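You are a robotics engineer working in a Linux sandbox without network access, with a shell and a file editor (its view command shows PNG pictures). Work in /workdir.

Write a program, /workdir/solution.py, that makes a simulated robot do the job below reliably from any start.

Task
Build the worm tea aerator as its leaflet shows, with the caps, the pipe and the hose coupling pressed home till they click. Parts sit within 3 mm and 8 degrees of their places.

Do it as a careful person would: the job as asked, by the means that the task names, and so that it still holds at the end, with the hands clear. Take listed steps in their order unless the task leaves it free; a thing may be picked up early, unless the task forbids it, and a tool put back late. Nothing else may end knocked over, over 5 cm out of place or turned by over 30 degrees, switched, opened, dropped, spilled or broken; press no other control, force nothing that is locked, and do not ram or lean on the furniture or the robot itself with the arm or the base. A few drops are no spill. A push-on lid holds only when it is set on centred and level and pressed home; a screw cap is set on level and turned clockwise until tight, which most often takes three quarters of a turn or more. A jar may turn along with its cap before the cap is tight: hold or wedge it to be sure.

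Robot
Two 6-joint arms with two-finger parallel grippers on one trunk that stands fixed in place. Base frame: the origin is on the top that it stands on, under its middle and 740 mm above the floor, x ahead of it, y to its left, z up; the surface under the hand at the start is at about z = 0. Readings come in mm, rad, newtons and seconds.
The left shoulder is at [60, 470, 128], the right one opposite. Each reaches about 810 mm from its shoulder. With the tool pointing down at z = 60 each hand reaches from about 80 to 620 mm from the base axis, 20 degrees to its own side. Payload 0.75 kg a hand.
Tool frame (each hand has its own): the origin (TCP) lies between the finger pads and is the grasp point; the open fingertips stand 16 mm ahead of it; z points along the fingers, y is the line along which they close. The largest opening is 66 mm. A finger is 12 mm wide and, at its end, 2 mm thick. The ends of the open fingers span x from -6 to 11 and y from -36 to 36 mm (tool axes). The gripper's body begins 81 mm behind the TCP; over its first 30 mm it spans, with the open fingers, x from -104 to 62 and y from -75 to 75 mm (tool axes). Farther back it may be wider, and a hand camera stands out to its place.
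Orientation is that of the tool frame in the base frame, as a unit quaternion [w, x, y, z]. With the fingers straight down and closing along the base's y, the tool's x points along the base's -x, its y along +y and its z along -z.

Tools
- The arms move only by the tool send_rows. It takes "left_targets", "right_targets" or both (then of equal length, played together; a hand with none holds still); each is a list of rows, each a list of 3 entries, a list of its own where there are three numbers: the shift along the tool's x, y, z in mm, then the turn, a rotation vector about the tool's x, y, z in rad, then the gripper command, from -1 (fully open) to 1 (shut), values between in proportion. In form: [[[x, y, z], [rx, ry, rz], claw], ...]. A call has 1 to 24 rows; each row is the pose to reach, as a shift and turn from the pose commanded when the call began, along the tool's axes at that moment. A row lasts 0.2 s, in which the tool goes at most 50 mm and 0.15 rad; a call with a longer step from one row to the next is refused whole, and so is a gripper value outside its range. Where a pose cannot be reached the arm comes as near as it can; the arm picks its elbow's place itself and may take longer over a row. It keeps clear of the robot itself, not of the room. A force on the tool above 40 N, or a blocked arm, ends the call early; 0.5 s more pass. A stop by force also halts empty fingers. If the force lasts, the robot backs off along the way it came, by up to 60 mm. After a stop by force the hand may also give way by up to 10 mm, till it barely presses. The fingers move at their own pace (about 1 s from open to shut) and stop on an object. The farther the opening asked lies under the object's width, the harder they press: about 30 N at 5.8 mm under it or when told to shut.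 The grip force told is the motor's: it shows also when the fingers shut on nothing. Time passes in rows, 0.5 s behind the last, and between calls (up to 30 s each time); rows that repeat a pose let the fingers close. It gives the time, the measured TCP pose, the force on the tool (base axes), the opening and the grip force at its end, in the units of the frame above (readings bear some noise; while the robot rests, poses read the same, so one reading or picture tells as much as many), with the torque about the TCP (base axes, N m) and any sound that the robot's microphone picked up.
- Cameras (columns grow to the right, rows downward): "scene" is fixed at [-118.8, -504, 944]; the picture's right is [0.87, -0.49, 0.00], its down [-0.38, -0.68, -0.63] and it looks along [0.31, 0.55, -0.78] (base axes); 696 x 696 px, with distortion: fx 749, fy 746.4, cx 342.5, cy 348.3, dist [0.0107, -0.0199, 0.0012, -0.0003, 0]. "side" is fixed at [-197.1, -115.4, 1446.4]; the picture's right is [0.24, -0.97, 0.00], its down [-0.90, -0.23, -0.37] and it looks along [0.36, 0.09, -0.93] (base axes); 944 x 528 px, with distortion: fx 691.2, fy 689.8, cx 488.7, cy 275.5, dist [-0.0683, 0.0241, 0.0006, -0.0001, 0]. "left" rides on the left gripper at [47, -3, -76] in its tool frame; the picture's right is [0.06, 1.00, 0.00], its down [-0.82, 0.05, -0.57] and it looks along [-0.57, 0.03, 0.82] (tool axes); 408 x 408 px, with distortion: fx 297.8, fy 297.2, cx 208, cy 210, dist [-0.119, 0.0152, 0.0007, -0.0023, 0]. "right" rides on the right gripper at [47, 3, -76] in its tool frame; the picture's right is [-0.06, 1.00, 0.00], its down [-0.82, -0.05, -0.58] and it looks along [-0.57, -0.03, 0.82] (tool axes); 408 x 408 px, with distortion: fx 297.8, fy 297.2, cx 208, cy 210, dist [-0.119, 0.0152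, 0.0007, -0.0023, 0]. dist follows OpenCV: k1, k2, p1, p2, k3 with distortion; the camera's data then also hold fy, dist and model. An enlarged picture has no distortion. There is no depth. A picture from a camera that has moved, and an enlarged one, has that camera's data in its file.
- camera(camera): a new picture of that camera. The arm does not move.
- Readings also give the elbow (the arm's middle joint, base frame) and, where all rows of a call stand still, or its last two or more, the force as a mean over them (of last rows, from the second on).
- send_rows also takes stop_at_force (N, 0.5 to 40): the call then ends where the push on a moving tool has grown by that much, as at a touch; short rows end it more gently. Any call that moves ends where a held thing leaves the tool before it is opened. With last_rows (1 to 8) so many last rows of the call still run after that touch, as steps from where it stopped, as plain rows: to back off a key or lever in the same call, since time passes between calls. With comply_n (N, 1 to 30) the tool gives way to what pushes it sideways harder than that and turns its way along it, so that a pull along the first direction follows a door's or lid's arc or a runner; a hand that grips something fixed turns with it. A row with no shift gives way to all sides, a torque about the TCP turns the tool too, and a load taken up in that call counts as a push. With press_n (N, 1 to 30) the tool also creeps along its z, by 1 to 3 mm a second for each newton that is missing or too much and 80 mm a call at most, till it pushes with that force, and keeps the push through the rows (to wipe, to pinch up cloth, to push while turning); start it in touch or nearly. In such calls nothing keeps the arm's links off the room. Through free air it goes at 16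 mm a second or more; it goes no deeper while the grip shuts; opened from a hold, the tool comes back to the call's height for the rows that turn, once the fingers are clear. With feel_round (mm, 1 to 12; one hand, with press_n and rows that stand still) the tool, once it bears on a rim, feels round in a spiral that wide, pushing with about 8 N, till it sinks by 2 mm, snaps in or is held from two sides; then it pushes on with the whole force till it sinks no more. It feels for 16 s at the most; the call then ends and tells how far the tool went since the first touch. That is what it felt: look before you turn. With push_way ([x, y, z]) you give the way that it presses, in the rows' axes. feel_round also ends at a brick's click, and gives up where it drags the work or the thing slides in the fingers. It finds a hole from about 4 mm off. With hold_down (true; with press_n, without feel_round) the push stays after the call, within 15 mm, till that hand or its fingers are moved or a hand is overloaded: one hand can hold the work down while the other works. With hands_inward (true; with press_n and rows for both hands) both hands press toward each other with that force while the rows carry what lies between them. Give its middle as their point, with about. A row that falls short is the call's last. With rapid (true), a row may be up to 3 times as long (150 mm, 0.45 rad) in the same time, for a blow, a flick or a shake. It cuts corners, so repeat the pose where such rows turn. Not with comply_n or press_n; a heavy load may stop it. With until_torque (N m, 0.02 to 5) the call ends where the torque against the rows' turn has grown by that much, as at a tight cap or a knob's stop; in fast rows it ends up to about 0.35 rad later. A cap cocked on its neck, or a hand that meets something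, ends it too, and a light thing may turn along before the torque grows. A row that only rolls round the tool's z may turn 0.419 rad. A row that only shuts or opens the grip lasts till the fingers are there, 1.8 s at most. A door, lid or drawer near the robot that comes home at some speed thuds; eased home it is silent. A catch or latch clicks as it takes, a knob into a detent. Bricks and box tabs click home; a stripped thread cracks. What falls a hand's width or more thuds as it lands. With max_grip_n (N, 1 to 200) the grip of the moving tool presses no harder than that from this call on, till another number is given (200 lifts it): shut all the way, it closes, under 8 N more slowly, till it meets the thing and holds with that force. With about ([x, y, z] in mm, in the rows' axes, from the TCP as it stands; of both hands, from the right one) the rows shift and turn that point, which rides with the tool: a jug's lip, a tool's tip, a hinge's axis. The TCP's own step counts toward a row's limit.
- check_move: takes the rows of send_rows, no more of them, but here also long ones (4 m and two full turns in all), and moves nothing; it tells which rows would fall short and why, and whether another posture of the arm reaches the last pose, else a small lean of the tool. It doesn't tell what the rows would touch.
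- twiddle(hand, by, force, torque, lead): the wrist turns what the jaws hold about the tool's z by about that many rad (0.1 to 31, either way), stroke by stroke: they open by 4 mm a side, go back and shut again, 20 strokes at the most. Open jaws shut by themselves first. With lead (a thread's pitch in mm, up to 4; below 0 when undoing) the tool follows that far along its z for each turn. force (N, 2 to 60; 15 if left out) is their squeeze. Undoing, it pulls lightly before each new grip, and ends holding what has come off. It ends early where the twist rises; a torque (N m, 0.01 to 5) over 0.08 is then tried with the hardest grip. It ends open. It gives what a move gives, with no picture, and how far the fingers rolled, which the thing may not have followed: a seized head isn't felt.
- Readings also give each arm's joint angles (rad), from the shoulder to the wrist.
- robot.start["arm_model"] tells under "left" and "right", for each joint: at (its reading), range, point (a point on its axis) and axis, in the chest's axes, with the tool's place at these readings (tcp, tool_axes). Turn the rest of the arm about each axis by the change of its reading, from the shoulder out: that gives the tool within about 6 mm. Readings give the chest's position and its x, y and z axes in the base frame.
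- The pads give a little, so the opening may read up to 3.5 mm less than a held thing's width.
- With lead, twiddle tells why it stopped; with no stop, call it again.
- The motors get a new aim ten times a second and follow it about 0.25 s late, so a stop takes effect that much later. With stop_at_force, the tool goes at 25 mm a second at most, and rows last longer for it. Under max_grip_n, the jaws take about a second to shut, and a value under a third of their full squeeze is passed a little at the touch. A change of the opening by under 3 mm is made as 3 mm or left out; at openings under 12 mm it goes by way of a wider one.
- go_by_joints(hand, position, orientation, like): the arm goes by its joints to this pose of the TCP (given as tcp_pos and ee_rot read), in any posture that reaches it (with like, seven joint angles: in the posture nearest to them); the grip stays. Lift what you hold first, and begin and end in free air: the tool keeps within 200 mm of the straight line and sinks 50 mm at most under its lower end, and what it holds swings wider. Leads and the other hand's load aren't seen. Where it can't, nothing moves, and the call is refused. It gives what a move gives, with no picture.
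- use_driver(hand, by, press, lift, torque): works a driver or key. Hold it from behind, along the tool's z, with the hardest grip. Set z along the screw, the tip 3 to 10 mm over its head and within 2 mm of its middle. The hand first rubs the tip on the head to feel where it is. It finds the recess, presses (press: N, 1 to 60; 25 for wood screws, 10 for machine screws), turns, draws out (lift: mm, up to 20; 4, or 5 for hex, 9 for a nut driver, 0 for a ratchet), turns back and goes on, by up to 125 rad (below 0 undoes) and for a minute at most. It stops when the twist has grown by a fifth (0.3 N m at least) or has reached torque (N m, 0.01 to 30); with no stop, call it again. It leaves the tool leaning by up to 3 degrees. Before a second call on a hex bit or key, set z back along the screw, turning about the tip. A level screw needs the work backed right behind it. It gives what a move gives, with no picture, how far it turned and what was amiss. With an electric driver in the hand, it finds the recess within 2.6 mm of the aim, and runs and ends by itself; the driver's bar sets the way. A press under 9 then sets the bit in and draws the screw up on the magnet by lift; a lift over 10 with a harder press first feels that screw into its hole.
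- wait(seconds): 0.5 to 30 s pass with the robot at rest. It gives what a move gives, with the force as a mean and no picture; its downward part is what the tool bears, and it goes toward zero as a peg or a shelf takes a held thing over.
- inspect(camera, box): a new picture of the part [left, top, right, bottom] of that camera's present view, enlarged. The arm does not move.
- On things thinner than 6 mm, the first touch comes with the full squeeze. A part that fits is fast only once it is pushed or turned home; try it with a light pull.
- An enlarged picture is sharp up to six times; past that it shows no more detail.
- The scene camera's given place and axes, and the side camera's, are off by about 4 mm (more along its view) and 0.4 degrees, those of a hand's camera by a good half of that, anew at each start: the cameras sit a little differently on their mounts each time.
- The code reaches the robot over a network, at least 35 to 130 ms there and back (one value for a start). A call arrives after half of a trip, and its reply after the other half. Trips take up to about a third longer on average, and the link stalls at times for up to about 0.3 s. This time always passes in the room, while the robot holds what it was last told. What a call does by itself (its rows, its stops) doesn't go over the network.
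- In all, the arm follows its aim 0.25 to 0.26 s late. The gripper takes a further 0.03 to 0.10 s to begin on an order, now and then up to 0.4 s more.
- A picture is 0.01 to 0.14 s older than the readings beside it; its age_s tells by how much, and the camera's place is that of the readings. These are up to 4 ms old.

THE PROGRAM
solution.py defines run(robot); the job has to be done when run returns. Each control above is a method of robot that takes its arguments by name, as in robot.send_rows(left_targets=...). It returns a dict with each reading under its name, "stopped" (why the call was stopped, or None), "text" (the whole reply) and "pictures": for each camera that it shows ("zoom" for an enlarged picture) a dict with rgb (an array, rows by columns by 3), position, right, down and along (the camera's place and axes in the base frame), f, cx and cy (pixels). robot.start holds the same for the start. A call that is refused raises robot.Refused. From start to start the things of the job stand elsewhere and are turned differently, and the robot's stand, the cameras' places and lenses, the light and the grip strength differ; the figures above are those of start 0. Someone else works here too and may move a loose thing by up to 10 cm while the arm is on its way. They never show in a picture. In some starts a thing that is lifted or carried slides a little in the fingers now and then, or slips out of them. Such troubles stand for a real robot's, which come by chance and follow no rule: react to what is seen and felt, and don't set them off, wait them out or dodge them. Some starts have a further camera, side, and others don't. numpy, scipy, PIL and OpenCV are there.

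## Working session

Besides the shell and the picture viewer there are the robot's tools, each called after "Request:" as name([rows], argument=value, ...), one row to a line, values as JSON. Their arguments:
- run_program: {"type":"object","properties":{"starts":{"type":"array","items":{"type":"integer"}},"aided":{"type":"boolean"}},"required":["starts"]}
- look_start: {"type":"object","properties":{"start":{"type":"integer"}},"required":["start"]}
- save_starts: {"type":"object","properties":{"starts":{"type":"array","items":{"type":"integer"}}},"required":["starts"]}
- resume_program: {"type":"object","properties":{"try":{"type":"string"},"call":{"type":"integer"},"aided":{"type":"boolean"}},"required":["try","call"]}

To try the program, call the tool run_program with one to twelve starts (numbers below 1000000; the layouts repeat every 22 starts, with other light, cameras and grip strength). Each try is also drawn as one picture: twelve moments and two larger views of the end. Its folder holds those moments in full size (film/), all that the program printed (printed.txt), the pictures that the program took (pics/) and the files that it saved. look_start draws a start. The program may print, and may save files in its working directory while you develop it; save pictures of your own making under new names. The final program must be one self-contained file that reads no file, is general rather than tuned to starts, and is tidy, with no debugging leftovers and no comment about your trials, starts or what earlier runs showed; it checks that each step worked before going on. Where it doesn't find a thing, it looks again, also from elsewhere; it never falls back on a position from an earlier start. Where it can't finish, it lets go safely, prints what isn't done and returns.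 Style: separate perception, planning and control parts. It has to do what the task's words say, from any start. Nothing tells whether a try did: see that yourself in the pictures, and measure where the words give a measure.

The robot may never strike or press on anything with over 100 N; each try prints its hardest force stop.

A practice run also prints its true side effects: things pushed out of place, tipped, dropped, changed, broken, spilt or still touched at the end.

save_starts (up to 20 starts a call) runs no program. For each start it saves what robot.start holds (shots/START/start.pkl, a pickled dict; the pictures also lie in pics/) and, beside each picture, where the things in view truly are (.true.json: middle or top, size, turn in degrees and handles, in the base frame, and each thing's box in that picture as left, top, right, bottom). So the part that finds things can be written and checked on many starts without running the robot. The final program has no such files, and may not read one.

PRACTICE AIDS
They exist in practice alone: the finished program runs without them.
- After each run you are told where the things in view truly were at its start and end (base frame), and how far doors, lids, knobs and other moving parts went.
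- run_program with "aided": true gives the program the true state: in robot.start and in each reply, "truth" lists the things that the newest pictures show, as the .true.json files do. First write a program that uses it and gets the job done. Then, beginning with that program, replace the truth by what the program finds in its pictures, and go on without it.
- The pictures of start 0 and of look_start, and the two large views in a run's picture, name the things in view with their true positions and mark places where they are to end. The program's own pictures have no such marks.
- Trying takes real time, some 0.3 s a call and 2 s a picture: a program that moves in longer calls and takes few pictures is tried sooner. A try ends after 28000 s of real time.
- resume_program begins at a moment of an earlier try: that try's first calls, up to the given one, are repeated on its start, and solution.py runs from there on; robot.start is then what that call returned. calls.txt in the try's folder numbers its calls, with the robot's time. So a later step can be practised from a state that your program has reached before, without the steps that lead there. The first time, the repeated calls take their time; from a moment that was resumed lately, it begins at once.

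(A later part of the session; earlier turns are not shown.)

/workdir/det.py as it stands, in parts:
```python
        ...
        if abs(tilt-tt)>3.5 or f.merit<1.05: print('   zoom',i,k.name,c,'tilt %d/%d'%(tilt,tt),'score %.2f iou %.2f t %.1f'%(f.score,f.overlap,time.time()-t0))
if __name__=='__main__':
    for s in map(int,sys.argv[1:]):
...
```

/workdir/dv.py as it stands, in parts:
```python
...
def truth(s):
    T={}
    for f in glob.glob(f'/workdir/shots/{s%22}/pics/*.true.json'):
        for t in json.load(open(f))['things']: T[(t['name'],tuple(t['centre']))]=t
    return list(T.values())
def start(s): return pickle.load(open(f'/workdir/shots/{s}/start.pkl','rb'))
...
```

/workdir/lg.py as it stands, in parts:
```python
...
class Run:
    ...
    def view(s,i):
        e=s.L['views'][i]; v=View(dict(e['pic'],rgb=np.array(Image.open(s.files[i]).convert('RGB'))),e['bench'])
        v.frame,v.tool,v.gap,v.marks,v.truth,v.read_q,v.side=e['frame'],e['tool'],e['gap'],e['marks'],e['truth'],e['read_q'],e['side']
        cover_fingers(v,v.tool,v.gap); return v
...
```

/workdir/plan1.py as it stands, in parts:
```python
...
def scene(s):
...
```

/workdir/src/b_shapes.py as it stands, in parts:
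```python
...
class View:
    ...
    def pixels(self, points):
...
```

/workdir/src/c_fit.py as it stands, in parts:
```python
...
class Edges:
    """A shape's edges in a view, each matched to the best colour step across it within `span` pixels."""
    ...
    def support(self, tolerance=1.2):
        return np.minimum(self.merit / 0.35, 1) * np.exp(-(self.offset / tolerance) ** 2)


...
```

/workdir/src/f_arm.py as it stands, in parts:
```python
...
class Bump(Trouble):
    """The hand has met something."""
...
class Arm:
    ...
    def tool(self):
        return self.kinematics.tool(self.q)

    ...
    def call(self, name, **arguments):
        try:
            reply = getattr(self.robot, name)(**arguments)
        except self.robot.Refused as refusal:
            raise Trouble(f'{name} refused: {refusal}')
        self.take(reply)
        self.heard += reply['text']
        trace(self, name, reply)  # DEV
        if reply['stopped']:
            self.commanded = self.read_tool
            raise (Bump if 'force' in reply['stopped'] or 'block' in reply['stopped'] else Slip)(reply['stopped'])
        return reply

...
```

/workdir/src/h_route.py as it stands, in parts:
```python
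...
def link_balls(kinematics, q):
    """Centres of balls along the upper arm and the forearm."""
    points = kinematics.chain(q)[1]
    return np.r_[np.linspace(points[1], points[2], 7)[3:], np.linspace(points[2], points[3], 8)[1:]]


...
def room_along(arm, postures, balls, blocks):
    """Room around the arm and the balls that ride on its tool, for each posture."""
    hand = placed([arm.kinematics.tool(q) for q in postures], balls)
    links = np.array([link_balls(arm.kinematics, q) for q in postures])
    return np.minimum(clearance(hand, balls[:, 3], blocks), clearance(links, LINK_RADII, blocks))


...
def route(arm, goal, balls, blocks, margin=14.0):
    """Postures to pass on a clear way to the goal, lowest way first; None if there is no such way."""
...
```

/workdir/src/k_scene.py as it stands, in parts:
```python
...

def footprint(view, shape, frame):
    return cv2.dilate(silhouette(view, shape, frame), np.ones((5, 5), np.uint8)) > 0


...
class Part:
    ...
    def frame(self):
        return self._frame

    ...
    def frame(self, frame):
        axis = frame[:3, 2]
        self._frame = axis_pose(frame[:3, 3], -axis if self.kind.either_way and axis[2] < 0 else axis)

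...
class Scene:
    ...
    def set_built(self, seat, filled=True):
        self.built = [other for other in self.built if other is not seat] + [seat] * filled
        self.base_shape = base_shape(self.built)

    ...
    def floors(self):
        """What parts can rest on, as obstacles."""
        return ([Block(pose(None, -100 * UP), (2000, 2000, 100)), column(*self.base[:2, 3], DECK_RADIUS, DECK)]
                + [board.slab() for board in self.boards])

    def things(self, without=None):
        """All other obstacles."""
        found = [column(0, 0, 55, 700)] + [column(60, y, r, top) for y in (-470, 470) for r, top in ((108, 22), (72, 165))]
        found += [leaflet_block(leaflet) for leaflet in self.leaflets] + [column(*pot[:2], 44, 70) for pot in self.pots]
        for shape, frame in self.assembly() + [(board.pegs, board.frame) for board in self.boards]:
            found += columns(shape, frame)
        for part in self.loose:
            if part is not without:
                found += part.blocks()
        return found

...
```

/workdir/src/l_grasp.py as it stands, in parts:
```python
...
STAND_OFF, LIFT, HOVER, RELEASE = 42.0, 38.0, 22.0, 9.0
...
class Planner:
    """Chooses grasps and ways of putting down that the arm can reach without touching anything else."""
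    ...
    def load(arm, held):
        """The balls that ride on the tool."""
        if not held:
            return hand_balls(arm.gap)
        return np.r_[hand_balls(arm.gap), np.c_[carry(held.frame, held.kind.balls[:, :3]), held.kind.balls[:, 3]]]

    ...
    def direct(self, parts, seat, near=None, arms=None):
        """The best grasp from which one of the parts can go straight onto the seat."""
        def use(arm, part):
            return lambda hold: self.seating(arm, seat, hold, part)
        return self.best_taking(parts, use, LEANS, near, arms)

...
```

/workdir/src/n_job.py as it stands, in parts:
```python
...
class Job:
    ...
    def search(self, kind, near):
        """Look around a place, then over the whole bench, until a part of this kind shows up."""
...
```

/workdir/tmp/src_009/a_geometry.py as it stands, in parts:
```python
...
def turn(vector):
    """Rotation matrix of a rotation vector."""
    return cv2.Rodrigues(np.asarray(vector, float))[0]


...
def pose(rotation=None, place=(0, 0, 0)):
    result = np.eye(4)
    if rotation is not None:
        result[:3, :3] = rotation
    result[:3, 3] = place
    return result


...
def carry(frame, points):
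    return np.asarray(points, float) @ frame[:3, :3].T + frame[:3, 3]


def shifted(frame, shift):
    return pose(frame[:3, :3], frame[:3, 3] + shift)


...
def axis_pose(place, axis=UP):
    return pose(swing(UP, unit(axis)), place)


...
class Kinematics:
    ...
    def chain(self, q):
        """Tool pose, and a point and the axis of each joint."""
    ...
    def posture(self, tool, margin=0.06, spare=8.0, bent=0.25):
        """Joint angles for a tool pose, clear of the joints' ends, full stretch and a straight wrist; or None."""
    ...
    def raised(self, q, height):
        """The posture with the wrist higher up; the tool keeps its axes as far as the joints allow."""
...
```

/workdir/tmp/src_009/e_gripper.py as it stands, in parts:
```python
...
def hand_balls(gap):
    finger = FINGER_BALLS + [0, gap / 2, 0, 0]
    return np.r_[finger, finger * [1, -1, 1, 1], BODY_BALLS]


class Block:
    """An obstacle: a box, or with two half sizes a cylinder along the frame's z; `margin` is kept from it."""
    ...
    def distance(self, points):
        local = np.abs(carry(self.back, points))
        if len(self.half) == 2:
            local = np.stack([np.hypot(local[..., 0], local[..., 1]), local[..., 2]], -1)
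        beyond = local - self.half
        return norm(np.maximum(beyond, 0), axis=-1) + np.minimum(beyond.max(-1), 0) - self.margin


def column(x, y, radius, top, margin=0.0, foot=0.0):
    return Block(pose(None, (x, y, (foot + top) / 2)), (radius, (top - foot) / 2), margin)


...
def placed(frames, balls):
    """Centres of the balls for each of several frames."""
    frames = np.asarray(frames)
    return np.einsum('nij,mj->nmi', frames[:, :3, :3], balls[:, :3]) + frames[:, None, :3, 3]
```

```bash
cd /workdir && cat > self1.py <<'E'
from meas import *
from n_job import *
import re,collections
D=pickle.load(open('runs/014_start0/self.pkl','rb'))
class R: start=start(0)
A={s:Arm(R,s) for s in('left','right')}
print(collections.Counter(re.sub(r'[-\d.,\[\]]+','',d[4])[:110].replace('left','').replace('right','').replace('  ','') for d in D).most_common(12))
pts=[]
for side,q,way,room,txt in D:
    m=re.search(r"\(row (\d+): the arm would meet the robot's body; short by ([\d.]+) mm",txt)
    if m: pts.append((side,way[int(m[1])-1],1,float(m[2]),int(m[1])))
    elif 'short' not in txt: pts.append((side,q,0,0,12))
print(len(pts),sum(p[2] for p in pts))
def feats(side,q):
    a=A[side]; y=a.kinematics.shoulder[1]; B=hand_balls(66); P=carry(a.kinematics.tool(q),B[:,:3])
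    f=lambda b:(b.distance(P)-B[:,3]).min()
    L=link_balls(a.kinematics,q)
    pt=a.kinematics.chain(q)[1]; U=np.linspace(pt[1],pt[2],15); 
    return f(column(0,0,55,700)),f(column(60,y,108,22)),f(column(60,y,72,165)),(norm(P[:,None]-U,axis=2)-B[:,3:]).min(),(column(0,0,55,700).distance(L)-LINK_RADII).min()
if __name__=='__main__':
  F=np.array([feats(p[0],p[1]) for p in pts]); Y=np.array([p[2] for p in pts]); S=np.array([p[3] for p in pts])
  for name,sel in (('mast',F[:,0]<F[:,2]),('base',F[:,0]>=F[:,2])):
    r=F[:,:3].min(1)
    for lo in range(-20,60,5):
        k=sel&(r>=lo)&(r<lo+5); print(name,lo,k.sum(),Y[k].sum())
  for f,p in zip(F,pts):
    if p[2] and f[:3].min()>8: print(p[0],f.round(),p[3],p[4],A[p[0]].kinematics.tool(p[1])[:3,3].round(),p[1])
E
python3 self1.py
```

```text
[('every row is in reach', 341), (" hand would fall short: row(row : the arm would meet the robot's body; short bymm andrad; no clear p", 83), (" hand would fall short: row(row : the arm would meet the robot's body; short bymm andrad; no clear ", 76), (" hand would fall short: row (row : the arm would meet the robot's body; short bymm andrad; no clear ", 39), (' hand would fall short: row(row : jointat its end ( is at the shoulder); short bymm andrad; ', 38), (" hand would fall short: row (row : the arm would meet the robot's body; short bymm andrad; no clear", 28), (' hand would fall short: row(row : jointat its end ( is at the shoulder); short bymm andrad;', 23), (' hand would fall short: row (row : jointat its end ( is at the shoulder); short bymm andrad', 11), (' hand would fall short: row (row : jointat its end ( is at the shoulder); short bymm andrad;', 5), (" hand would fall short: row (row : the arm would meet the robot's body; short bymm andrad; another p", 3), (" hand would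 fall short: row(row : the arm would meet the robot's body; short bymm andrad; another po", 2), (" hand would fall short: row (row : the arm would meet the robot's body; short bymm andrad; anothe", 2)]
580 239
mast -20 2 2
mast -15 13 3
mast -10 15 3
mast -5 12 1
mast 0 14 0
mast 5 18 1
mast 10 16 0
mast 15 14 0
mast 20 13 0
mast 25 7 0
mast 30 3 0
mast 35 2 0
mast 40 4 0
mast 45 5 0
mast 50 6 0
mast 55 2 0
base -20 0 0
base -15 5 5
base -10 17 15
base -5 27 24
base 0 25 19
base 5 51 39
base 10 52 36
base 15 62 46
base 20 51 32
base 25 14 7
base 30 12 1
base 35 6 0
base 40 9 0
base 45 6 0
base 50 8 0
base 55 12 0
left [193.  15.  21.  96. 190.] 17.0 12 [173. 334.  25.] [-1.66 -0.04  2.68  0.78  1.09 -2.64]
left [392.  26.  22. 103. 372.] 26.0 12 [237. 568.  25.] [-0.25 -0.13  2.78  1.06  0.93 -2.53]
left [341.  24.  23.  97. 370.] 17.0 11 [201. 399.  58.] [ 0.01 -0.31  2.59 -0.4   1.18  2.45]
left [329.  19.  19.  94. 372.] 29.0 12 [206. 377.  12.] [-0.32 -0.38  2.79 -0.37  0.64 -1.79]
left [205.  23.  17.  89. 274.] 13.0 11 [ 53. 315.  58.] [-0.88 -0.19  2.62 -0.57  1.28  2.61]
left [284.   9.  27. 100. 288.] 31.0 12 [184. 371.  12.] [-0.84 -0.26  2.68  0.18  0.85 -2.4 ]
left [487.  45.  10.  82. 289.] 12.0 11 [179. 618.  51.] [ 1.61 -0.48  2.86 -0.94  0.89  2.08]
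left [395.  29.  15.  92. 383.] 17.0 12 [233. 525.  25.] [-0.15 -0.51  2.89  0.76  0.62 -1.62]
left [182.  63.  15.  91. 240.] 5.0 11 [ 84. 353. 101.] [-1.46 -0.65  2.58  0.05  1.36  0.33]
left [362.  17.  29. 102. 382.] 6.0 11 [204. 417.  45.] [-0.21 -0.39  2.63 -0.13  1.03 -0.62]
left [516.  16.  28. 103. 395.] 5.0 12 [169. 603.  12.] [ 1.38 -0.12  2.65 -0.54  0.94 -0.68]
left [181.  22.  42. 109. 212.] 11.0 11 [ 11. 332.  57.] [-2.29 -0.09  2.46  0.28  1.36 -2.83]
left [195.   9.  37. 118. 268.] 19.0 12 [ 24. 308.  12.] [-2.53  0.17  2.56  0.64  1.19 -2.82]
left [191.  16.  16.  93. 255.] 20.0 12 [ 50. 290.  12.] [-1.18 -0.3   2.77 -0.63  0.72  1.95]
left [415.  24.  16.  89. 364.] 20.0 11 [217. 497.  46.] [ 0.07 -0.52  2.7   0.1   0.9  -0.99]
left [269.  20.  21.  93. 304.] 6.0 12 [166. 338.  12.] [-0.8  -0.37  2.75 -0.13  0.69 -2.17]
left [470.  13.  14.  89. 332.] 36.0 12 [201. 567.  12.] [ 0.86 -0.36  2.77 -0.36  0.68  1.5 ]
left [258.  32.  20.  95. 345.] 5.0 11 [169. 341.  58.] [-0.52 -0.4   2.61 -0.34  1.06  2.12]
left [453.  22.  19.  92. 347.] 14.0 11 [222. 494.  46.] [ 0.52 -0.35  2.63 -0.36  1.04 -0.87]
left [327.  21.  31. 105. 342.] 18.0 12 [211. 386.  12.] [-0.53 -0.29  2.68  0.03  0.76 -2.2 ]
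left [267.  14.  31. 105. 265.] 25.0 11 [186. 383.  46.] [-0.94 -0.28  2.59  0.28  1.13 -2.57]
left [221.  25.  16.  88. 254.] 5.0 11 [140. 324.  45.] [-1.12 -0.45  2.66  0.06  0.92  1.71]
left [185.  26.  19.  92. 220.] 15.0 11 [ 46. 305.  45.] [-1.62 -0.46  2.67 -0.04  0.92  1.07]
left [482.  25.  33. 107. 361.] 5.0 12 [218. 560.  12.] [ 0.67 -0.26  2.67 -0.21  0.75  1.8 ]
left [279.   9.  16.  90. 277.] 30.0 12 [196. 378.  12.] [-0.93 -0.27  2.71  0.38  0.82 -2.15]
left [469.  24.  16.  89. 342.] 17.0 11 [181. 584.  46.] [ 0.45 -0.41  2.66  0.31  0.97  1.14]
left [205.  19.  19.  93. 202.] 14.0 11 [124. 339.  58.] [-1.5  -0.36  2.6   0.3   1.17 -2.49]
left [280.  24.  24.  96. 338.] 12.0 12 [218. 403.  32.] [-0.56 -0.35  2.65  0.17  0.89  1.15]
left [182.   9.  36. 115. 224.] 19.0 12 [ 16. 319.  25.] [-2.28 -0.1   2.57  0.37  1.11  0.48]
left [262.  23.  11.  83. 260.] 23.0 11 [183. 359.  46.] [-1.1  -0.44  2.69  0.37  0.96 -1.93]
left [333.  32.  24.  96. 373.] 7.0 11 [207. 401.  46.] [-0.31 -0.55  2.73 -0.14  0.87  0.84]
left [485.  24.  44. 125. 435.] 7.0 12 [258. 517.  12.] [ 1.02  0.18  2.61 -0.92  1.12  2.79]
left [302.  38.  10.  82. 374.] 18.0 11 [165. 331.  59.] [-0.1  -0.26  2.71 -0.77  1.18  2.48]
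left [194.  20.  10.  83. 244.] 24.0 11 [ 16. 315.  46.] [-2.14 -0.45  2.68  0.29  0.96  1.25]
left [210.  29.   9.  82. 284.] 11.0 11 [ 53. 308.  58.] [-0.86 -0.27  2.67 -0.63  1.21  2.49]
left [411.  11.  14.  89. 344.] 20.0 12 [220. 495.  12.] [ 0.36 -0.44  2.82 -0.27  0.65  1.12]
left [339.  28.  17.  89. 382.] 15.0 11 [217. 417.  46.] [-0.2  -0.49  2.69 -0.13  0.89  1.17]
left [181.   9.  15.  90. 219.] 27.0 12 [ 12. 312.  12.] [-1.88 -0.32  2.72  0.01  0.75  1.29]
left [402.  16.   9.  88. 352.] 26.0 12 [237. 451.  12.] [ 0.42 -0.34  2.85 -0.78  0.69 -1.16]
left [191.  21.  23.  97. 187.] 26.0 11 [177. 375.  58.] [-1.38 -0.13  2.58  0.53  1.32 -2.68]
left [182.  13.  17.  89. 212.] 13.0 12 [ 70. 307.  25.] [-1.62 -0.36  2.68  0.12  0.85  1.11]
left [468.  49.  20.  92. 284.] 6.0 11 [220. 568.  49.] [ 1.03 -0.53  2.8  -0.66  0.79  1.62]
left [449.  17.  11.  87. 369.] 36.0 12 [185. 592.  25.] [ 0.13 -0.26  2.75  0.72  0.92 -2.31]
left [492.  17.  23.  97. 338.] 21.0 12 [170. 603.  12.] [ 0.98 -0.33  2.72 -0.13  0.71  1.2 ]
left [246.  22.  21. 101. 260.] 21.0 12 [207. 343.  12.] [-1.27 -0.28  2.85  0.97  0.67 -2.12]
left [169.   9.  26. 109. 205.] 23.0 12 [138. 293.  12.] [-2.03  0.15  2.69  0.98  1.1  -2.84]
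left [243.  12.  23.  97. 290.] 27.0 12 [203. 385.  12.] [-0.83 -0.23  2.67  0.32  0.85  0.89]
left [356.  22.  31. 105. 353.] 8.0 12 [235. 447.  12.] [-0.47 -0.19  2.65  0.41  0.86 -2.26]
left [358.  10.  11.  87. 376.] 22.0 12 [225. 499.  12.] [-0.14 -0.32  2.75  0.39  0.75  1.31]
left [354.  56.  12.  87. 373.] 8.0 12 [269. 445.  25.] [-0.31 -0.39  2.77  0.43  0.51  2.17]
left [184.  18.   9.  81. 225.] 25.0 11 [ 60. 311.  46.] [-1.94 -0.43  2.68  0.35  1.    1.08]
left [430.  22.  23.  95. 357.] 4.0 11 [224. 467.  46.] [ 0.36 -0.32  2.62 -0.36  1.06 -0.81]
left [392.  13.  36. 112. 370.] 5.0 12 [218. 503.  25.] [-0.28 -0.09  2.57  0.43  1.1   0.52]
left [333.  36.  16.  89. 384.] 5.0 12 [220. 409.  57.] [-0.16 -0.51  2.66 -0.22  0.94  1.4 ]
left [190.  15.  14.  90. 255.] 16.0 12 [ 61. 294.  12.] [-1.19 -0.32  2.77 -0.52  0.71  1.82]
left [164.  43.  10.  89. 230.] 38.0 12 [ 59. 246.  12.] [-1.49 -0.3   2.76 -0.29  0.35 -2.6 ]
left [369.  22.  21.  93. 362.] 6.0 12 [223. 446.  44.] [ 0.16 -0.35  2.63 -0.3   1.01  2.2 ]
left [185.  14.  10.  87. 252.] 32.0 12 [ 76. 295.  25.] [-2.28 -0.12  2.75  0.83  1.02 -2.57]
left [506.  16.  43. 122. 387.] 7.0 12 [192. 566.  12.] [ 0.87 -0.14  2.6  -0.24  0.95 -0.51]
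left [467.  11.   9.  85. 293.] 43.0 12 [175. 586.  12.] [ 1.12 -0.48  2.88 -0.49  0.61  1.35]
left [333.  21.  35. 108. 383.] 17.0 11 [185. 366.  46.] [-0.   -0.03  2.55 -0.57  1.29  2.71]
left [246.  31.  15. 100. 281.] 33.0 12 [225. 318.  25.] [-1.06 -0.37  2.84  1.    0.43  1.53]
left [238.  31.  11.  83. 312.] 13.0 11 [107. 305.  47.] [-0.73 -0.39  2.71 -0.58  1.   -0.99]
left [246.  46.  18.  89. 354.] 8.0 11 [ 96. 324.  82.] [-0.46 -0.1   2.58 -0.61  1.48  2.7 ]
left [224.  16.  46. 128. 219.] 6.0 12 [213. 409.  25.] [-1.05  0.2   2.47  0.56  1.32 -2.84]
left [456.  10.  10.  82. 350.] 35.0 12 [203. 544.  25.] [ 0.34 -0.4   2.72  0.15  0.83 -1.64]
left [205.  56.  25. 100. 294.] 10.0 11 [123. 253.  51.] [-0.91 -0.45  2.77 -0.82  0.61 -1.65]
left [192.  20.  17.  90. 250.] 21.0 12 [ 19. 309.  39.] [-2.32 -0.3   2.66  0.48  1.03 -2.28]
left [439.  23.  15.  88. 315.] 16.0 11 [201. 535.  46.] [ 0.55 -0.56  2.73 -0.11  0.9   0.9 ]
left [451.  15.  30. 102. 361.] 17.0 12 [190. 565.  12.] [ 0.76 -0.25  2.66 -0.14  0.85  2.51]
left [209.  22.   9.  87. 308.] 22.0 12 [ 67. 283.  25.] [-0.82 -0.3   2.85 -0.98  0.83  2.3 ]
left [388.  13.  29. 102. 373.] 4.0 11 [188. 461.  45.] [-0.01 -0.22  2.55 -0.04  1.23 -0.06]
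left [231.  19.  40. 115. 228.] 14.0 11 [189. 376.  46.] [-1.08 -0.16  2.53  0.38  1.21 -2.65]
left [448.  24.  46. 121. 365.] 5.0 12 [223. 514.  12.] [ 0.32 -0.26  2.67 -0.07  0.8  -0.58]
left [422.  28.  36. 108. 374.] 12.0 11 [202. 550.  58.] [-0.16 -0.08  2.54  0.56  1.33 -2.68]
left [378.  49.  11.  84. 372.] 13.0 12 [190. 431.  87.] [-0.01 -0.51  2.57 -0.2   1.3  -0.68]
left [177.  35.  21.  93. 234.] 15.0 11 [ 64. 300.  58.] [-2.26 -0.21  2.62  0.64  1.22 -2.51]
left [483.  33.  25.  97. 370.] 9.0 11 [224. 532.  47.] [ 1.   -0.21  2.63 -0.61  1.13 -0.67]
left [405.  18.  28. 104. 373.] 18.0 12 [231. 534.  12.] [-0.21 -0.13  2.68  0.68  0.89 -2.4 ]
left [254.  13.  13.  88. 281.] 35.0 12 [176. 351.  12.] [-1.01 -0.4   2.79  0.28  0.67  1.85]
left [181.  18.  11.  83. 212.] 23.0 11 [ 92. 314.  46.] [-1.94 -0.32  2.67  0.51  1.09 -2.37]
left [250.  15.  18.  90. 271.] 25.0 12 [158. 341.  25.] [-0.98 -0.37  2.69  0.07  0.85 -2.11]
left [258.  43.  25.  98. 278.] 5.0 11 [228. 409.  59.] [-0.89 -0.33  2.62  0.55  1.1   0.9 ]
left [436.  12.  36. 112. 384.] 20.0 12 [200. 560.  12.] [-0.04  0.02  2.59  0.57  1.08 -2.69]
right [280.  18.  41. 116. 345.] 12.0 11 [ 159. -348.   46.] [ 0.52 -0.17  2.52  0.31  1.21  0.44]
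right [237.  19.  24.  99. 268.] 20.0 12 [ 168. -333.   12.] [ 1.03 -0.33  2.73 -0.18  0.69  1.21]
right [243.  19.  25. 107. 327.] 48.0 12 [ 164. -281.   12.] [ 0.67 -0.29  2.84  1.09  0.5   1.23]
right [392.  26.  34. 102. 371.] 17.0 12 [ 255. -577.   12.] [ 0.23 -0.03  2.86 -1.45  0.85  2.73]
right [247.  18.  24.  98. 268.] 6.0 12 [ 158. -327.   12.] [ 0.99 -0.29  2.69 -0.02  0.75  1.68]
right [182.  27.  11.  83. 223.] 15.0 11 [  88. -305.   47.] [ 1.83 -0.43  2.69 -0.43  0.96 -1.17]
right [451.  27.  31. 103. 348.] 10.0 11 [ 207. -548.   45.] [-0.38 -0.39  2.62 -0.11  0.98 -0.83]
right [173.  27.  25.  97. 212.] 5.0 11 [  56. -301.   46.] [ 1.43 -0.38  2.62  0.17  0.98 -2.14]
right [393.  20.  24.  98. 361.] 28.0 12 [ 223. -528.   12.] [-0.2  -0.35  2.75 -0.2   0.68 -1.98]
right [380.  34.  33. 109. 361.] 4.0 11 [ 229. -485.   45.] [-0.15 -0.4   2.62  0.06  0.96 -2.37]
right [176.  10.  20.  92. 212.] 26.0 12 [  22. -317.   30.] [ 1.32 -0.22  2.64  0.44  1.05 -2.47]
right [194.  23.  13.  86. 243.] 24.0 12 [  38. -299.   25.] [ 1.4  -0.42  2.76  0.38  0.75  1.62]
right [394.  20.   9.  88. 379.] 29.0 12 [ 221. -486.   12.] [ 0.06 -0.54  2.9  -0.26  0.54  0.69]
right [396.  24.  25. 105. 374.] 39.0 12 [ 256. -554.   25.] [ 0.08 -0.34  2.85 -1.09  0.6  -1.16]
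right [198.  25.  12.  87. 236.] 21.0 11 [  18. -325.   58.] [ 1.81 -0.56  2.68  0.04  1.   -0.91]
right [256.  59.  22.  95. 302.] 6.0 11 [ 133. -362.   97.] [ 0.76 -0.48  2.52  0.15  1.39  0.42]
right [431.  19.  23.  97. 361.] 16.0 12 [ 231. -506.   12.] [-0.3  -0.31  2.71  0.12  0.72  1.79]
right [254.  14.  25.  98. 302.] 26.0 11 [ 147. -345.   45.] [ 0.77 -0.38  2.63  0.18  1.04  0.68]
right [337.  25.  15.  88. 373.] 20.0 11 [ 197. -416.   58.] [ 0.32 -0.61  2.7   0.05  1.   -0.76]
right [458.  16.  22.  92. 367.] 7.0 11 [ 188. -541.   45.] [-0.73 -0.23  2.54  0.18  1.18 -2.82]
right [213.  17.  13.  85. 272.] 7.0 11 [  85. -314.   46.] [ 0.95 -0.35  2.65  0.42  1.07 -2.32]
right [494.  40.  19. 102. 304.] 25.0 12 [ 174. -605.   12.] [-0.93 -0.47  2.85  0.11  0.49 -0.28]
right [460.  21.  31. 104. 373.] 7.0 12 [ 207. -567.   12.] [-0.28 -0.21  2.65 -0.36  0.84  2.23]
right [486.  22.  14.  87. 314.] 18.0 11 [ 177. -584.   45.] [-0.84 -0.45  2.66  0.07  0.94  1.37]
right [295.  16.  41. 118. 291.] 10.0 12 [ 225. -437.   12.] [ 0.77  0.03  2.57 -0.54  1.09  2.69]
right [323.  54.  22.  94. 320.] 9.0 12 [ 198. -465.   93.] [ 0.64 -0.24  2.5  -0.41  1.5   2.66]
right [410.  25.  27. 100. 374.] 27.0 12 [ 238. -577.   12.] [ 0.08 -0.21  2.87 -1.23  0.69  2.36]
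right [297.  16.  27.  99. 324.] 21.0 11 [ 212. -431.   46.] [ 0.63 -0.3   2.6  -0.33  1.1  -0.67]
right [257.  43.  11.  82. 274.] 13.0 11 [ 200. -357.   49.] [ 1.22 -0.55  2.81 -0.67  0.83  1.7 ]
right [416.  20.  26.  99. 370.] 15.0 12 [ 225. -510.   25.] [-0.03 -0.29  2.65 -0.23  0.89 -0.96]
right [397.  31.  19.  98. 384.] 11.0 12 [ 229. -484.   25.] [ 0.11 -0.56  2.85 -0.29  0.62  0.81]
right [436.  18.  21.  96. 360.] 18.0 12 [ 206. -568.   12.] [-0.35 -0.3   2.72 -0.33  0.73 -1.41]
right [476.  33.  29. 105. 317.] 14.0 12 [ 206. -587.   12.] [-0.9  -0.42  2.84  0.47  0.49 -1.07]
right [265.  36.  21.  93. 262.] 14.0 11 [ 227. -399.   48.] [ 1.02 -0.3   2.68 -0.66  1.03  2.28]
right [394.  17.   9.  82. 360.] 23.0 11 [ 212. -512.   46.] [-0.13 -0.47  2.68 -0.14  0.95 -1.4 ]
right [471.  17.  22.  95. 367.] 18.0 12 [ 221. -519.   25.] [-0.77 -0.22  2.66  0.49  0.97  0.79]
right [212.  18.  33. 110. 208.] 10.0 12 [ 207. -364.   12.] [ 1.26 -0.02  2.63 -0.68  1.01  2.6 ]
right [264.  14.  25.  99. 288.] 22.0 12 [ 167. -346.   12.] [ 0.87 -0.33  2.72 -0.02  0.76  2.26]
right [456.  39.  16.  90. 358.] 16.0 11 [ 248. -499.   48.] [-0.92 -0.26  2.74  0.86  1.05 -2.41]
right [291.  26.  20.  93. 312.] 16.0 11 [ 190. -368.   45.] [ 0.72 -0.43  2.65 -0.05  0.95  2.08]
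right [322.  23.  27. 101. 323.] 12.0 12 [ 223. -389.   12.] [ 0.65 -0.31  2.72 -0.27  0.69  1.43]
right [323.  21.  23. 103. 367.] 12.0 12 [ 206. -396.   12.] [ 0.37 -0.44  2.81  0.14  0.64 -0.67]
right [306.  15.  25.  98. 324.] 28.0 12 [ 197. -376.   12.] [ 0.64 -0.3   2.7  -0.05  0.77  2.18]
right [229.  12.  30. 103. 275.] 21.0 12 [ 136. -327.   12.] [ 0.91 -0.25  2.67  0.19  0.85 -2.39]
right [241.  45.  21.  94. 241.] 5.0 12 [ 210. -345.   43.] [ 1.32 -0.34  2.75 -0.82  0.9  -1.02]
right [427.  28.  10.  82. 338.] 18.0 11 [ 227. -480.   46.] [-0.42 -0.45  2.7   0.38  0.94  1.31]
right [195.  15.  19.  94. 232.] 4.0 12 [ 120. -308.   12.] [ 1.37 -0.33  2.73 -0.2   0.71  1.39]
right [258.  43.  25.  97. 284.] 4.0 11 [ 194. -352.   46.] [ 1.   -0.52  2.74 -0.34  0.8   1.2 ]
right [467.  35.  21.  97. 401.] 15.0 11 [ 255. -505.   48.] [-1.06 -0.08  2.74  1.    1.15 -2.67]
right [446.  58.  12.  87. 362.] 8.0 12 [ 258. -563.   12.] [-0.4  -0.28  2.7  -0.08  0.48 -2.9 ]
right [478.  26.  16.  89. 337.] 19.0 11 [ 166. -600.   46.] [-0.53 -0.41  2.67 -0.36  0.97 -1.16]
right [266.  26.  19. 101. 341.] 49.0 12 [ 158. -306.   12.] [ 0.58 -0.36  2.86  0.88  0.58  1.3 ]
right [264.  20.  18.  97. 343.] 21.0 12 [ 146. -303.   12.] [ 0.54 -0.25  2.79  0.82  0.74  0.98]
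right [381.  22.  32. 118. 401.] 15.0 12 [ 259. -394.   12.] [-0.4   0.01  2.77  1.16  0.93 -2.69]
right [289.  41.  20.  91. 325.] 5.0 11 [ 237. -428.   47.] [ 0.64 -0.41  2.69 -0.48  0.91 -1.3 ]
right [449.  24.  12.  84. 348.] 22.0 11 [ 211. -534.   46.] [-0.27 -0.48  2.68 -0.13  0.91  1.35]
```

```bash
cd /workdir && cat > self2.py <<'E'
import io,contextlib
with contextlib.redirect_stdout(io.StringIO()): from self1 import *
from scipy.optimize import minimize
X=[];Y=[]
for side,q,way,room,txt in D:
    m=re.search(r"\(row (\d+): the arm would meet the robot's body; short by ([\d.]+) mm",txt); K=A[side].kinematics
    if m:
        k=int(m[1])-1; X.append((side,way[k]));Y.append(1)
        if k: X.append((side,way[k-1]));Y.append(0)
    elif 'short' not in txt: X.append((side,q));Y.append(0)
Y=np.array(Y); T=np.array([A[s].kinematics.tool(q) for s,q in X]); sh=np.array([A[s].kinematics.shoulder for s,q in X]); Q=np.array([q for s,q in X])
far=np.hypot(T[:,0,3],T[:,1,3])>230
print(len(Y),Y.sum(),far.sum())
def d(p,top=128):
    P=np.einsum('nij,j->ni',T[:,:3,:3],np.array(p,float))+T[:,:3,3]-sh*[1,1,0]; return np.hypot(np.hypot(P[:,0],P[:,1]),np.maximum(P[:,2]-top,0))
def err(f):
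    f=f[far]; y=Y[far]; o=np.argsort(f); e=np.cumsum(1-y[o])+(y.sum()-np.cumsum(y[o])); k=np.argmin(e); return e[k],f[o][k]
res=[]
for top in (40,80,128,170,220):
  for z in range(0,-260,-20):
    for x in (-40,-20,0,20): res.append((*err(d((x,0,z),top)),top,x,z))
for r in sorted(res)[:6]: print(r)
print('elbow',err(-Q[:,2]))
B=hand_balls(66); P=placed(T,B)-(sh*[1,1,0])[:,None]
for top in (80,128,165): print(top,err((np.hypot(np.hypot(P[...,0],P[...,1]),np.maximum(P[...,2]-top,0))-B[:,3]).min(1)))
def model(v):
    top=v[0]
    return np.min([d((0,0,v[1]),top)-v[2],d((0,v[3],v[4]),top)-v[5],d((0,-v[3],v[4]),top)-v[5],d((v[6],0,v[7]),top)-v[8],d((v[9],0,v[10]),top)-v[11],d((0,0,v[12]),top)-v[13],
      d((0,v[14],v[15]),v[16])-v[17],d((0,-v[14],v[15]),v[16])-v[17]],0)
v0=np.array([128,-180,130,60,-95,110,-84,-112,120,53,-85,100,-120,130,36,0,30,130.])
r=minimize(lambda v:np.logaddexp(0,(model(v)*(2*Y-1))[far]/2).sum()+(((v-v0)/25)**2).sum(),v0,method='Powell'); print(r.x.round(),err(model(r.x)))
f=model(r.x); print(np.sort(f[far&(Y==1)])[-12:].round(),np.sort(f[far&(Y==0)])[:12].round())
E
python3 self2.py
```

```text
819 239 641
(np.int64(88), np.float64(188.7633342376525), 40, -20, -80)
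(np.int64(91), np.float64(179.1485205503902), 40, 0, -60)
(np.int64(91), np.float64(193.27892661047298), 40, -20, -100)
(np.int64(95), np.float64(188.27253812163144), 40, 0, -80)
(np.int64(98), np.float64(181.24957737591401), 80, -20, -100)
(np.int64(100), np.float64(183.4337799559454), 40, -20, -60)
elbow (np.int64(163), np.float64(-2.66405493208936))
80 (np.int64(94), np.float64(105.49113689103145))
128 (np.int64(140), np.float64(93.05302753037228))
165 (np.int64(166), np.float64(92.56859588721126))
[  72. -136.  161.   61.  -95.  126.  -74. -140.  131.   35.  -59.  111. -120.  130.   36.  -38.   48.  141.] (np.int64(51), np.float64(-0.303178453975363))
[ 4.  5.  5.  5.  6.  6.  6.  7.  9. 10. 12. 26.] [-7. -7. -7. -6. -6. -5. -5. -5. -5. -5. -4. -4.]
```

```bash
cd /workdir && cat > self3.py <<'E'
import io,contextlib
with contextlib.redirect_stdout(io.StringIO()): from self2 import *
from scipy.optimize import differential_evolution
P=P[far]; y=Y[far]; R=np.hypot(P[...,0],P[...,1]); Z=P[...,2]; ang=np.arctan2(P[...,1],P[...,0])
def col(r,top): a=R-r; b=Z-top; return np.hypot(np.maximum(a,0),np.maximum(b,0))+np.minimum(np.maximum(a,b),0)-B[:,3]
def model(v): return np.minimum(col(v[0],v[1])-v[2],col(v[3],v[4])-v[5]).min(1)
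r=differential_evolution(lambda v:np.logaddexp(0,model(v)*(2*y-1)/2).sum(),[(20,130),(0,100),(0,80),(20,100),(60,200),(0,80)],maxiter=40,popsize=8,seed=1,polish=False)
f=model(r.x); print(r.x.round(),((f<0)!=y).sum()); print(np.sort(f[y==1])[-14:].round(),np.sort(f[y==0])[:14].round())
k=np.argmin(np.minimum(col(*r.x[:2])-r.x[2],col(*r.x[3:5])-r.x[5]),1); a=np.abs(ang[np.arange(len(k)),k])/DEG
for lo in range(0,120,15):
    s=(a>=lo)&(a<lo+15)
    if (s&(y==1)).any() and (s&(y==0)).any(): print(lo,s.sum(),'hit max',np.sort(f[s&(y==1)])[-3:].round(),'free min',np.sort(f[s&(y==0)])[:3].round())
for i in np.argsort(-f*(y==1))[:8]: print(f[i].round(),B[k[i]],P[i,k[i]].round(),Q[far][i])
E
python3 self3.py
```

```text
[20. 93. 58. 99. 72. 14.] 51
[ 2.  3.  4.  4.  4.  4.  5.  5.  5.  5.  6.  7.  8. 38.] [-10.  -7.  -6.  -5.  -5.  -5.  -4.  -4.  -4.  -4.  -4.  -4.  -4.  -3.]
0 137 hit max [0. 1. 2.] free min [-4. -4. -3.]
15 110 hit max [ 5.  8. 38.] free min [5. 5. 7.]
30 112 hit max [5. 6. 7.] free min [-4. -1.  4.]
45 91 hit max [1. 1. 4.] free min [-4. -1. -0.]
60 75 hit max [-6. -2. -2.] free min [-10.  -7.  -5.]
75 54 hit max [-10.  -7.   2.] free min [-6. -5. -5.]
90 36 hit max [-3. -2. -1.] free min [0. 1. 2.]
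105 24 hit max [-5. -3.  1.] free min [-1.  3.  6.]
38.0 [ 13.54  44.88 -33.     9.43] [ 65. -30. 184.] [-2.28 -1.05  2.66  0.67  1.87 -1.98]
8.0 [-12.81  47.08 -43.    11.13] [124. -35.  89.] [-0.15 -0.4   2.62  0.06  0.96 -2.37]
7.0 [-12.81 -47.08 -43.    11.13] [110. -64.  89.] [-0.89 -0.33  2.62  0.55  1.1   0.9 ]
6.0 [ 17.23 -49.55 -55.    13.  ] [103.  69.  95.] [ 1.   -0.52  2.74 -0.34  0.8   1.2 ]
5.0 [  5.  -42.9 -24.    7.9] [ 90. -88.  79.] [-0.52 -0.4   2.61 -0.34  1.06  2.12]
5.0 [  8.  -50.2 -68.   13. ] [107.  76.  78.] [ 0.67 -0.26  2.67 -0.21  0.75  1.8 ]
5.0 [ 17.23  49.55 -55.    13.  ] [115.  63.  68.] [ 0.32 -0.26  2.67 -0.07  0.8  -0.58]
5.0 [-12.81  47.08 -43.    11.13] [102. -80.  61.] [-1.05  0.2   2.47  0.56  1.32 -2.84]
```

```bash
cd /workdir && cat > self4.py <<'E'
import io,contextlib
with contextlib.redirect_stdout(io.StringIO()): from self2 import *
from scipy.optimize import differential_evolution
P=P[far]; y=Y[far]; R=np.hypot(P[...,0],P[...,1]); Z=P[...,2]; ang=np.arctan2(P[...,1],P[...,0]); Xa,Ya=P[...,0],np.abs(P[...,1])
def ext(a,top): b=Z-top; return np.hypot(np.maximum(a,0),np.maximum(b,0))+np.minimum(np.maximum(a,b),0)-B[:,3]
def parts(v): return np.minimum(ext(np.maximum(np.maximum(Xa-v[0],Ya-v[1]),Xa*np.cos(v[2])+Ya*np.sin(v[2])-v[3]),v[4])-v[5]+v[6]*(B[:,2]>-10)+v[7]*(B[:,2]<-80),ext(R-20,93)-58)
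def model(v): return parts(v).min(1)
r=differential_evolution(lambda v:np.logaddexp(0,model(v)*(2*y-1)/1.5).clip(0,6).sum(),[(70,120),(70,120),(.4,1.1),(70,130),(30,100),(0,40),(-8,8),(-15,15)],maxiter=45,popsize=7,seed=1,polish=False)
f=model(r.x); print(r.x.round(1),((f<0)!=y).sum()); print(np.sort(f[y==1])[-14:].round(),np.sort(f[y==0])[:14].round())
near=[]
for s in range(20):
    for t in truth(s):
        c=np.array(t['centre']); d=np.hypot(c[0]-60,abs(c[1])-470)
        if d<165 and t['name'] in('stone cap','rubber gasket','air stone','basket lid','spacer collar'): near.append((round(d),s,t['name'],round(math.degrees(math.atan2(abs(c[1])-470,c[0]-60))),t['tilt']))
print(sorted(near)[:14])
E
python3 self4.py; cat plan1.py
```

```text
[106.  100.1   0.9 109.3  84.9   2.2   2.8   2.4] 34
[ 0.  1.  1.  1.  2.  2.  2.  3.  3.  5.  5.  7.  9. 37.] [-8. -5. -4. -3. -3. -2. -2. -1. -1. -1. -1. -1. -1. -1.]
[(122, 10, 'stone cap', -12, 0), (131, 16, 'stone cap', -8, 0), (145, 0, 'stone cap', -14, 0), (158, 3, 'stone cap', -17, 0), (160, 0, 'stone cap', -32, 0)]
from det import *
from l_grasp import *
def scene(s):
    f='tmp/scene%d.pkl'%s
    if not os.path.exists(f):
        sc,V,arms,t=build(s)
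        sg=[(v,fit_base(v,sc.base_shape,sc.base,20)) for v in V if v.tag in('base','find')]
        sc.calibrate(list(arms.values()),[Sighting(v,f,True) for v,f in sg if f])
        for v in V: arms[v.side].place_view(v)
        S=[v for v in V if v.tag in('survey','find')]
        pickle.dump(dict(base=sc.base,boards=[(b.frame,b.pegs is LARGE_PEGS) for b in find_boards(S)],leaf=find_leaflets(S),pots=find_pots(S),loose=[(p.kind.name,p.frame) for p in sc.loose],arms={k:(a.errors,a.mount_error,a.told_mount) for k,a in arms.items()}),open(f,'wb'))
    D=pickle.load(open(f,'rb')); sc=Scene(); K={st[0].kind.name:st[0].kind for st in STEPS}
    sc.base,sc.leaflets,sc.pots=D['base'],D['leaf'],D['pots']; sc.boards=[Board(f,LARGE_PEGS if l else SMALL_PEGS) for f,l in D['boards']]
    sc.loose=[Part(K[n],f) for n,f in D['loose'] if abs(f[1,3])<590]
    sc.loose+=[Part(PIPE,pose(None,carry(b.frame,HOLDER)+UP*91.5)) for b in sc.boards if b.pegs is LARGE_PEGS]
    class R: start=start(s)
    arms=[Arm(R,k) for k in('left','right')]
    for a in arms:
        a.errors,a.mount_error,a.told_mount=D['arms'][a.side]
        a.read_q=a.kinematics.posture(pose(tool_axes(0,-10*DEG),a.kinematics.shoulder*[1,1,0]+[220,0,270]))
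    return sc,arms
if __name__=='__main__':
  for s in map(int,sys.argv[1:]):
    sc,arms=scene(s); P=Planner(sc,arms); t=time.time(); out=[]
    for seats in STEPS:
        kind=seats[0].kind; o=[]
        for seat in sorted(seats,key=lambda st:-norm(carry(sc.base,st.frame[:3,3])-arms[0].kinematics.shoulder)):
            parts=[p for p in sc.loose if p.kind is kind]
            pl=P.direct(parts,seat)
            if pl is None: o.append('NONE(%s)'%','.join('%d'%(angle_between(p.axis,UP)/DEG) for p in parts)); parts and sc.loose.remove(max(parts,key=lambda p:angle_between(p.axis,UP)))
            else:
                sc.loose.remove(pl.part); pu=P.seating(pl.arm,seat,pl.grip)
                o.append('%s l%d c%.1f d%d'%(pl.arm.side[0],round(pl.lean/DEG),pl.cost,pu.drop))
            sc.set_built(seat)
        out.append(kind.name[:4]+': '+', '.join(o))
    print(s,'%.0fs'%(time.time()-t),' | '.join(out))
```

```bash
cd /workdir && python3 - <<'E'
def sub(p,a,b):
    s=open(p).read(); assert s.count(a)==1,(p,a,s.count(a)); open(p,'w').write(s.replace(a,b))
sub('src/k_scene.py','''        found = [column(0, 0, 55, 700)] + [column(60, y, r, top) for y in (-470, 470) for r, top in ((108, 22), (72, 165))]
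        found += [leaflet''','''        found = ROBOT_BODY + [leaflet''')
sub('src/k_scene.py','''

def footprint(''','''ARM_FOOT = ((0, 106, 55), (0.9, 109, 45), (-0.9, 109, 45), (math.pi / 2, 100, 40))      # an octagon, as four boxes
ROBOT_BODY = [column(0, 0, 55, 700, margin=6)] + [column(60, y, 78, 150, margin=6) for y in (-470, 470)] + [
    Block(pose(turn(UP * heading), (60, y, 42)), (length, width, 43), margin=4)
    for y in (-470, 470) for heading, length, width in ARM_FOOT]


def footprint(''')
sub('src/f_arm.py','''        if reply['stopped']:
            self.commanded = self.read_tool
''','''        if 'out of reach' in reply['text']:
            self.commanded = self.read_tool
            raise Bump('the arm fell short')
        if reply['stopped']:
            self.commanded = self.read_tool
''')
E
cat > tmp/q1.py <<'E'
import sys; sys.path.insert(0,'/workdir')
from plan1 import *
sc,arms=scene(8); P=Planner(sc,arms)
for st in STEPS[0]+STEPS[1]+STEPS[2]:
    if not(st.kind is CAP and norm(carry(sc.base,st.frame[:3,3])[:2]-[275,11])<20): sc.set_built(st)
    else: seat=st
sc.loose=[p for p in sc.loose if p.kind not in(GASKET,STONE,CAP)]
c=Part(CAP,axis_pose([119,120,12.3],[.17,-.99,0])); sc.loose.append(c)
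t=time.time(); pl=P.direct([c],seat); print(time.time()-t,pl.lean/DEG,pl.cost,pl.arm.side,pl.arm.kinematics.posture(pl.tool))
a=pl.arm; g=shifted(pl.tool,pl.back*STAND_OFF); q=a.kinematics.posture(g); print(q,g)
for gap in (66,37):
  for h in (0,35,70,120,180,260): 
    qq=a.kinematics.raised(q,h) if h else q; W=np.linspace(q,qq,6); print(gap,h,room_along(a,W,hand_balls(gap),sc.things()+sc.floors()))
print(route(a,q,hand_balls(66),sc.things()+sc.floors()))
E
python3 tmp/q1.py;  sed 's/  */ /g' runs/013_start8/trace.txt | awk '$1>=674 && $1<=750' | cut -c1-170
```

```text
 674.0 c346 v92 base 0.61 406 [ 0.01 0.09 0.84 -0.05 -0.06 0.26]
 674.0 c346 v92 check 0.82 0.90 68 [ 0.26 -0.21 -0.11 0.16 -0.34 0. ]
 674.0 c346 v92 done cap True -0.11
 674.0 c346 v92 staging
 674.0 c346 v92 take cap [172.98 211.58 8.5 ] [-0.01 -0.02 -1. ] left lean 136.00 cost 3.22
 683.9 c350 v94 follow 0.90 0.90 97 [ 0.27 -0.5 -0.56]
 683.9 c350 v94 near look [ 0.27 -0.5 -0.25] 0.00
 688.1 c352 v94 grasp miss [-0.21 -0.17 -0.41]
 688.1 c352 v94 grasp miss [-0.21 -0.17 -0.41]
 689.1 c353 v94 gap 22.60 squeeze 28.70
 698.5 c357 v95 held 0.83 100 [-0.12 -0.09 -0.1 -0.09 -0.51 -0.09]
 703.3 c359 v95 set down [120.29 118.95 12.2 ] [-0.77 -0.64 0.01] force [0. 0.5 1.6]
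 706.9 c361 v95 staging
 706.9 c361 v95 take cap [120.29 118.95 12.2 ] [-0.77 -0.64 0.01] left lean 110.00 cost 2.15
 721.8 c366 v97 follow 0.95 0.92 97 [-0.36 0.46 0.69]
 721.8 c366 v97 near look [-0.36 0.46 -0.35] 0.02
 725.9 c368 v97 grasp miss [ 0.75 -0.49 0.18]
 725.9 c368 v97 grasp miss [ 0.75 -0.49 0.18]
 726.9 c369 v97 gap 22.60 squeeze 29.50
 734.1 c372 v98 held 0.93 92 [ 0.37 -0.13 -0.54 -0.09 0.01 -0.24]
 740.1 c375 v98 set down [119.1 119.75 12.33] [ 0.17 -0.99 0. ] force [-0.8 -1.7 1.8]
 743.7 c377 v98 take cap [119.1 119.75 12.33] [ 0.17 -0.99 0. ] left lean 45.00 cost 4.13
 746.5 c379 v99 TROUBLE Trouble no clear way
 746.5 c379 v99 take cap [120.14 119.18 11.71] [ 0.18 -0.98 -0.01] left lean 45.00 cost 3.78
 749.4 c381 v100 TROUBLE Trouble no clear way
 749.4 c381 v100 take cap [120.06 118.84 11.4 ] [ 0.17 -0.98 -0.01] left lean 45.00 cost 3.89Traceback (most recent call last):
  File "/workdir/tmp/q1.py", line 9, in <module>
    t=time.time(); pl=P.direct([c],seat); print(time.time()-t,pl.lean/DEG,pl.cost,pl.arm.side,pl.arm.kinematics.posture(pl.tool))
                                                              ^^^^^^^
AttributeError: 'NoneType' object has no attribute 'lean'
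```

```bash
cd /workdir && cat > tmp/p1.py <<'E'
import sys; sys.path.insert(0,'/workdir')
from lg import *
out=[];lab=[]
for run,i in (('013_start2',105),('013_start2',106),('013_start2',110),('012_start1',28)):
    R=Run(run); v=R.view(i); m=[m for m in v.marks if m[0].startswith('held')][0]
    im=cv2.resize(np.clip((v.rgb/255.)**.6*300,0,255).astype(np.uint8),None,fx=2,fy=2,interpolation=cv2.INTER_CUBIC)
    c=cv2.findContours(cv2.resize(v.covered,None,fx=2,fy=2).round().astype(np.uint8),cv2.RETR_LIST,cv2.CHAIN_APPROX_NONE)[0]; cv2.drawContours(im,c,-1,(0,128,255),1)
    E=Edges(v,PIPE.shape,m[1],2.5)
    for p,s in zip(v.pixels(carry(m[1],E.points)),E.support()): cv2.circle(im,tuple(((p+.5)*2).astype(int).tolist()),2,(int(255*(1-s)),int(255*s),0),-1)
    out.append(im[:,250:570]); lab.append(str(i))
cv2.imwrite('tmp/m.png',np.concatenate(out,1)[...,::-1])
E
python3 tmp/p1.py
```

```text
(no output)
```

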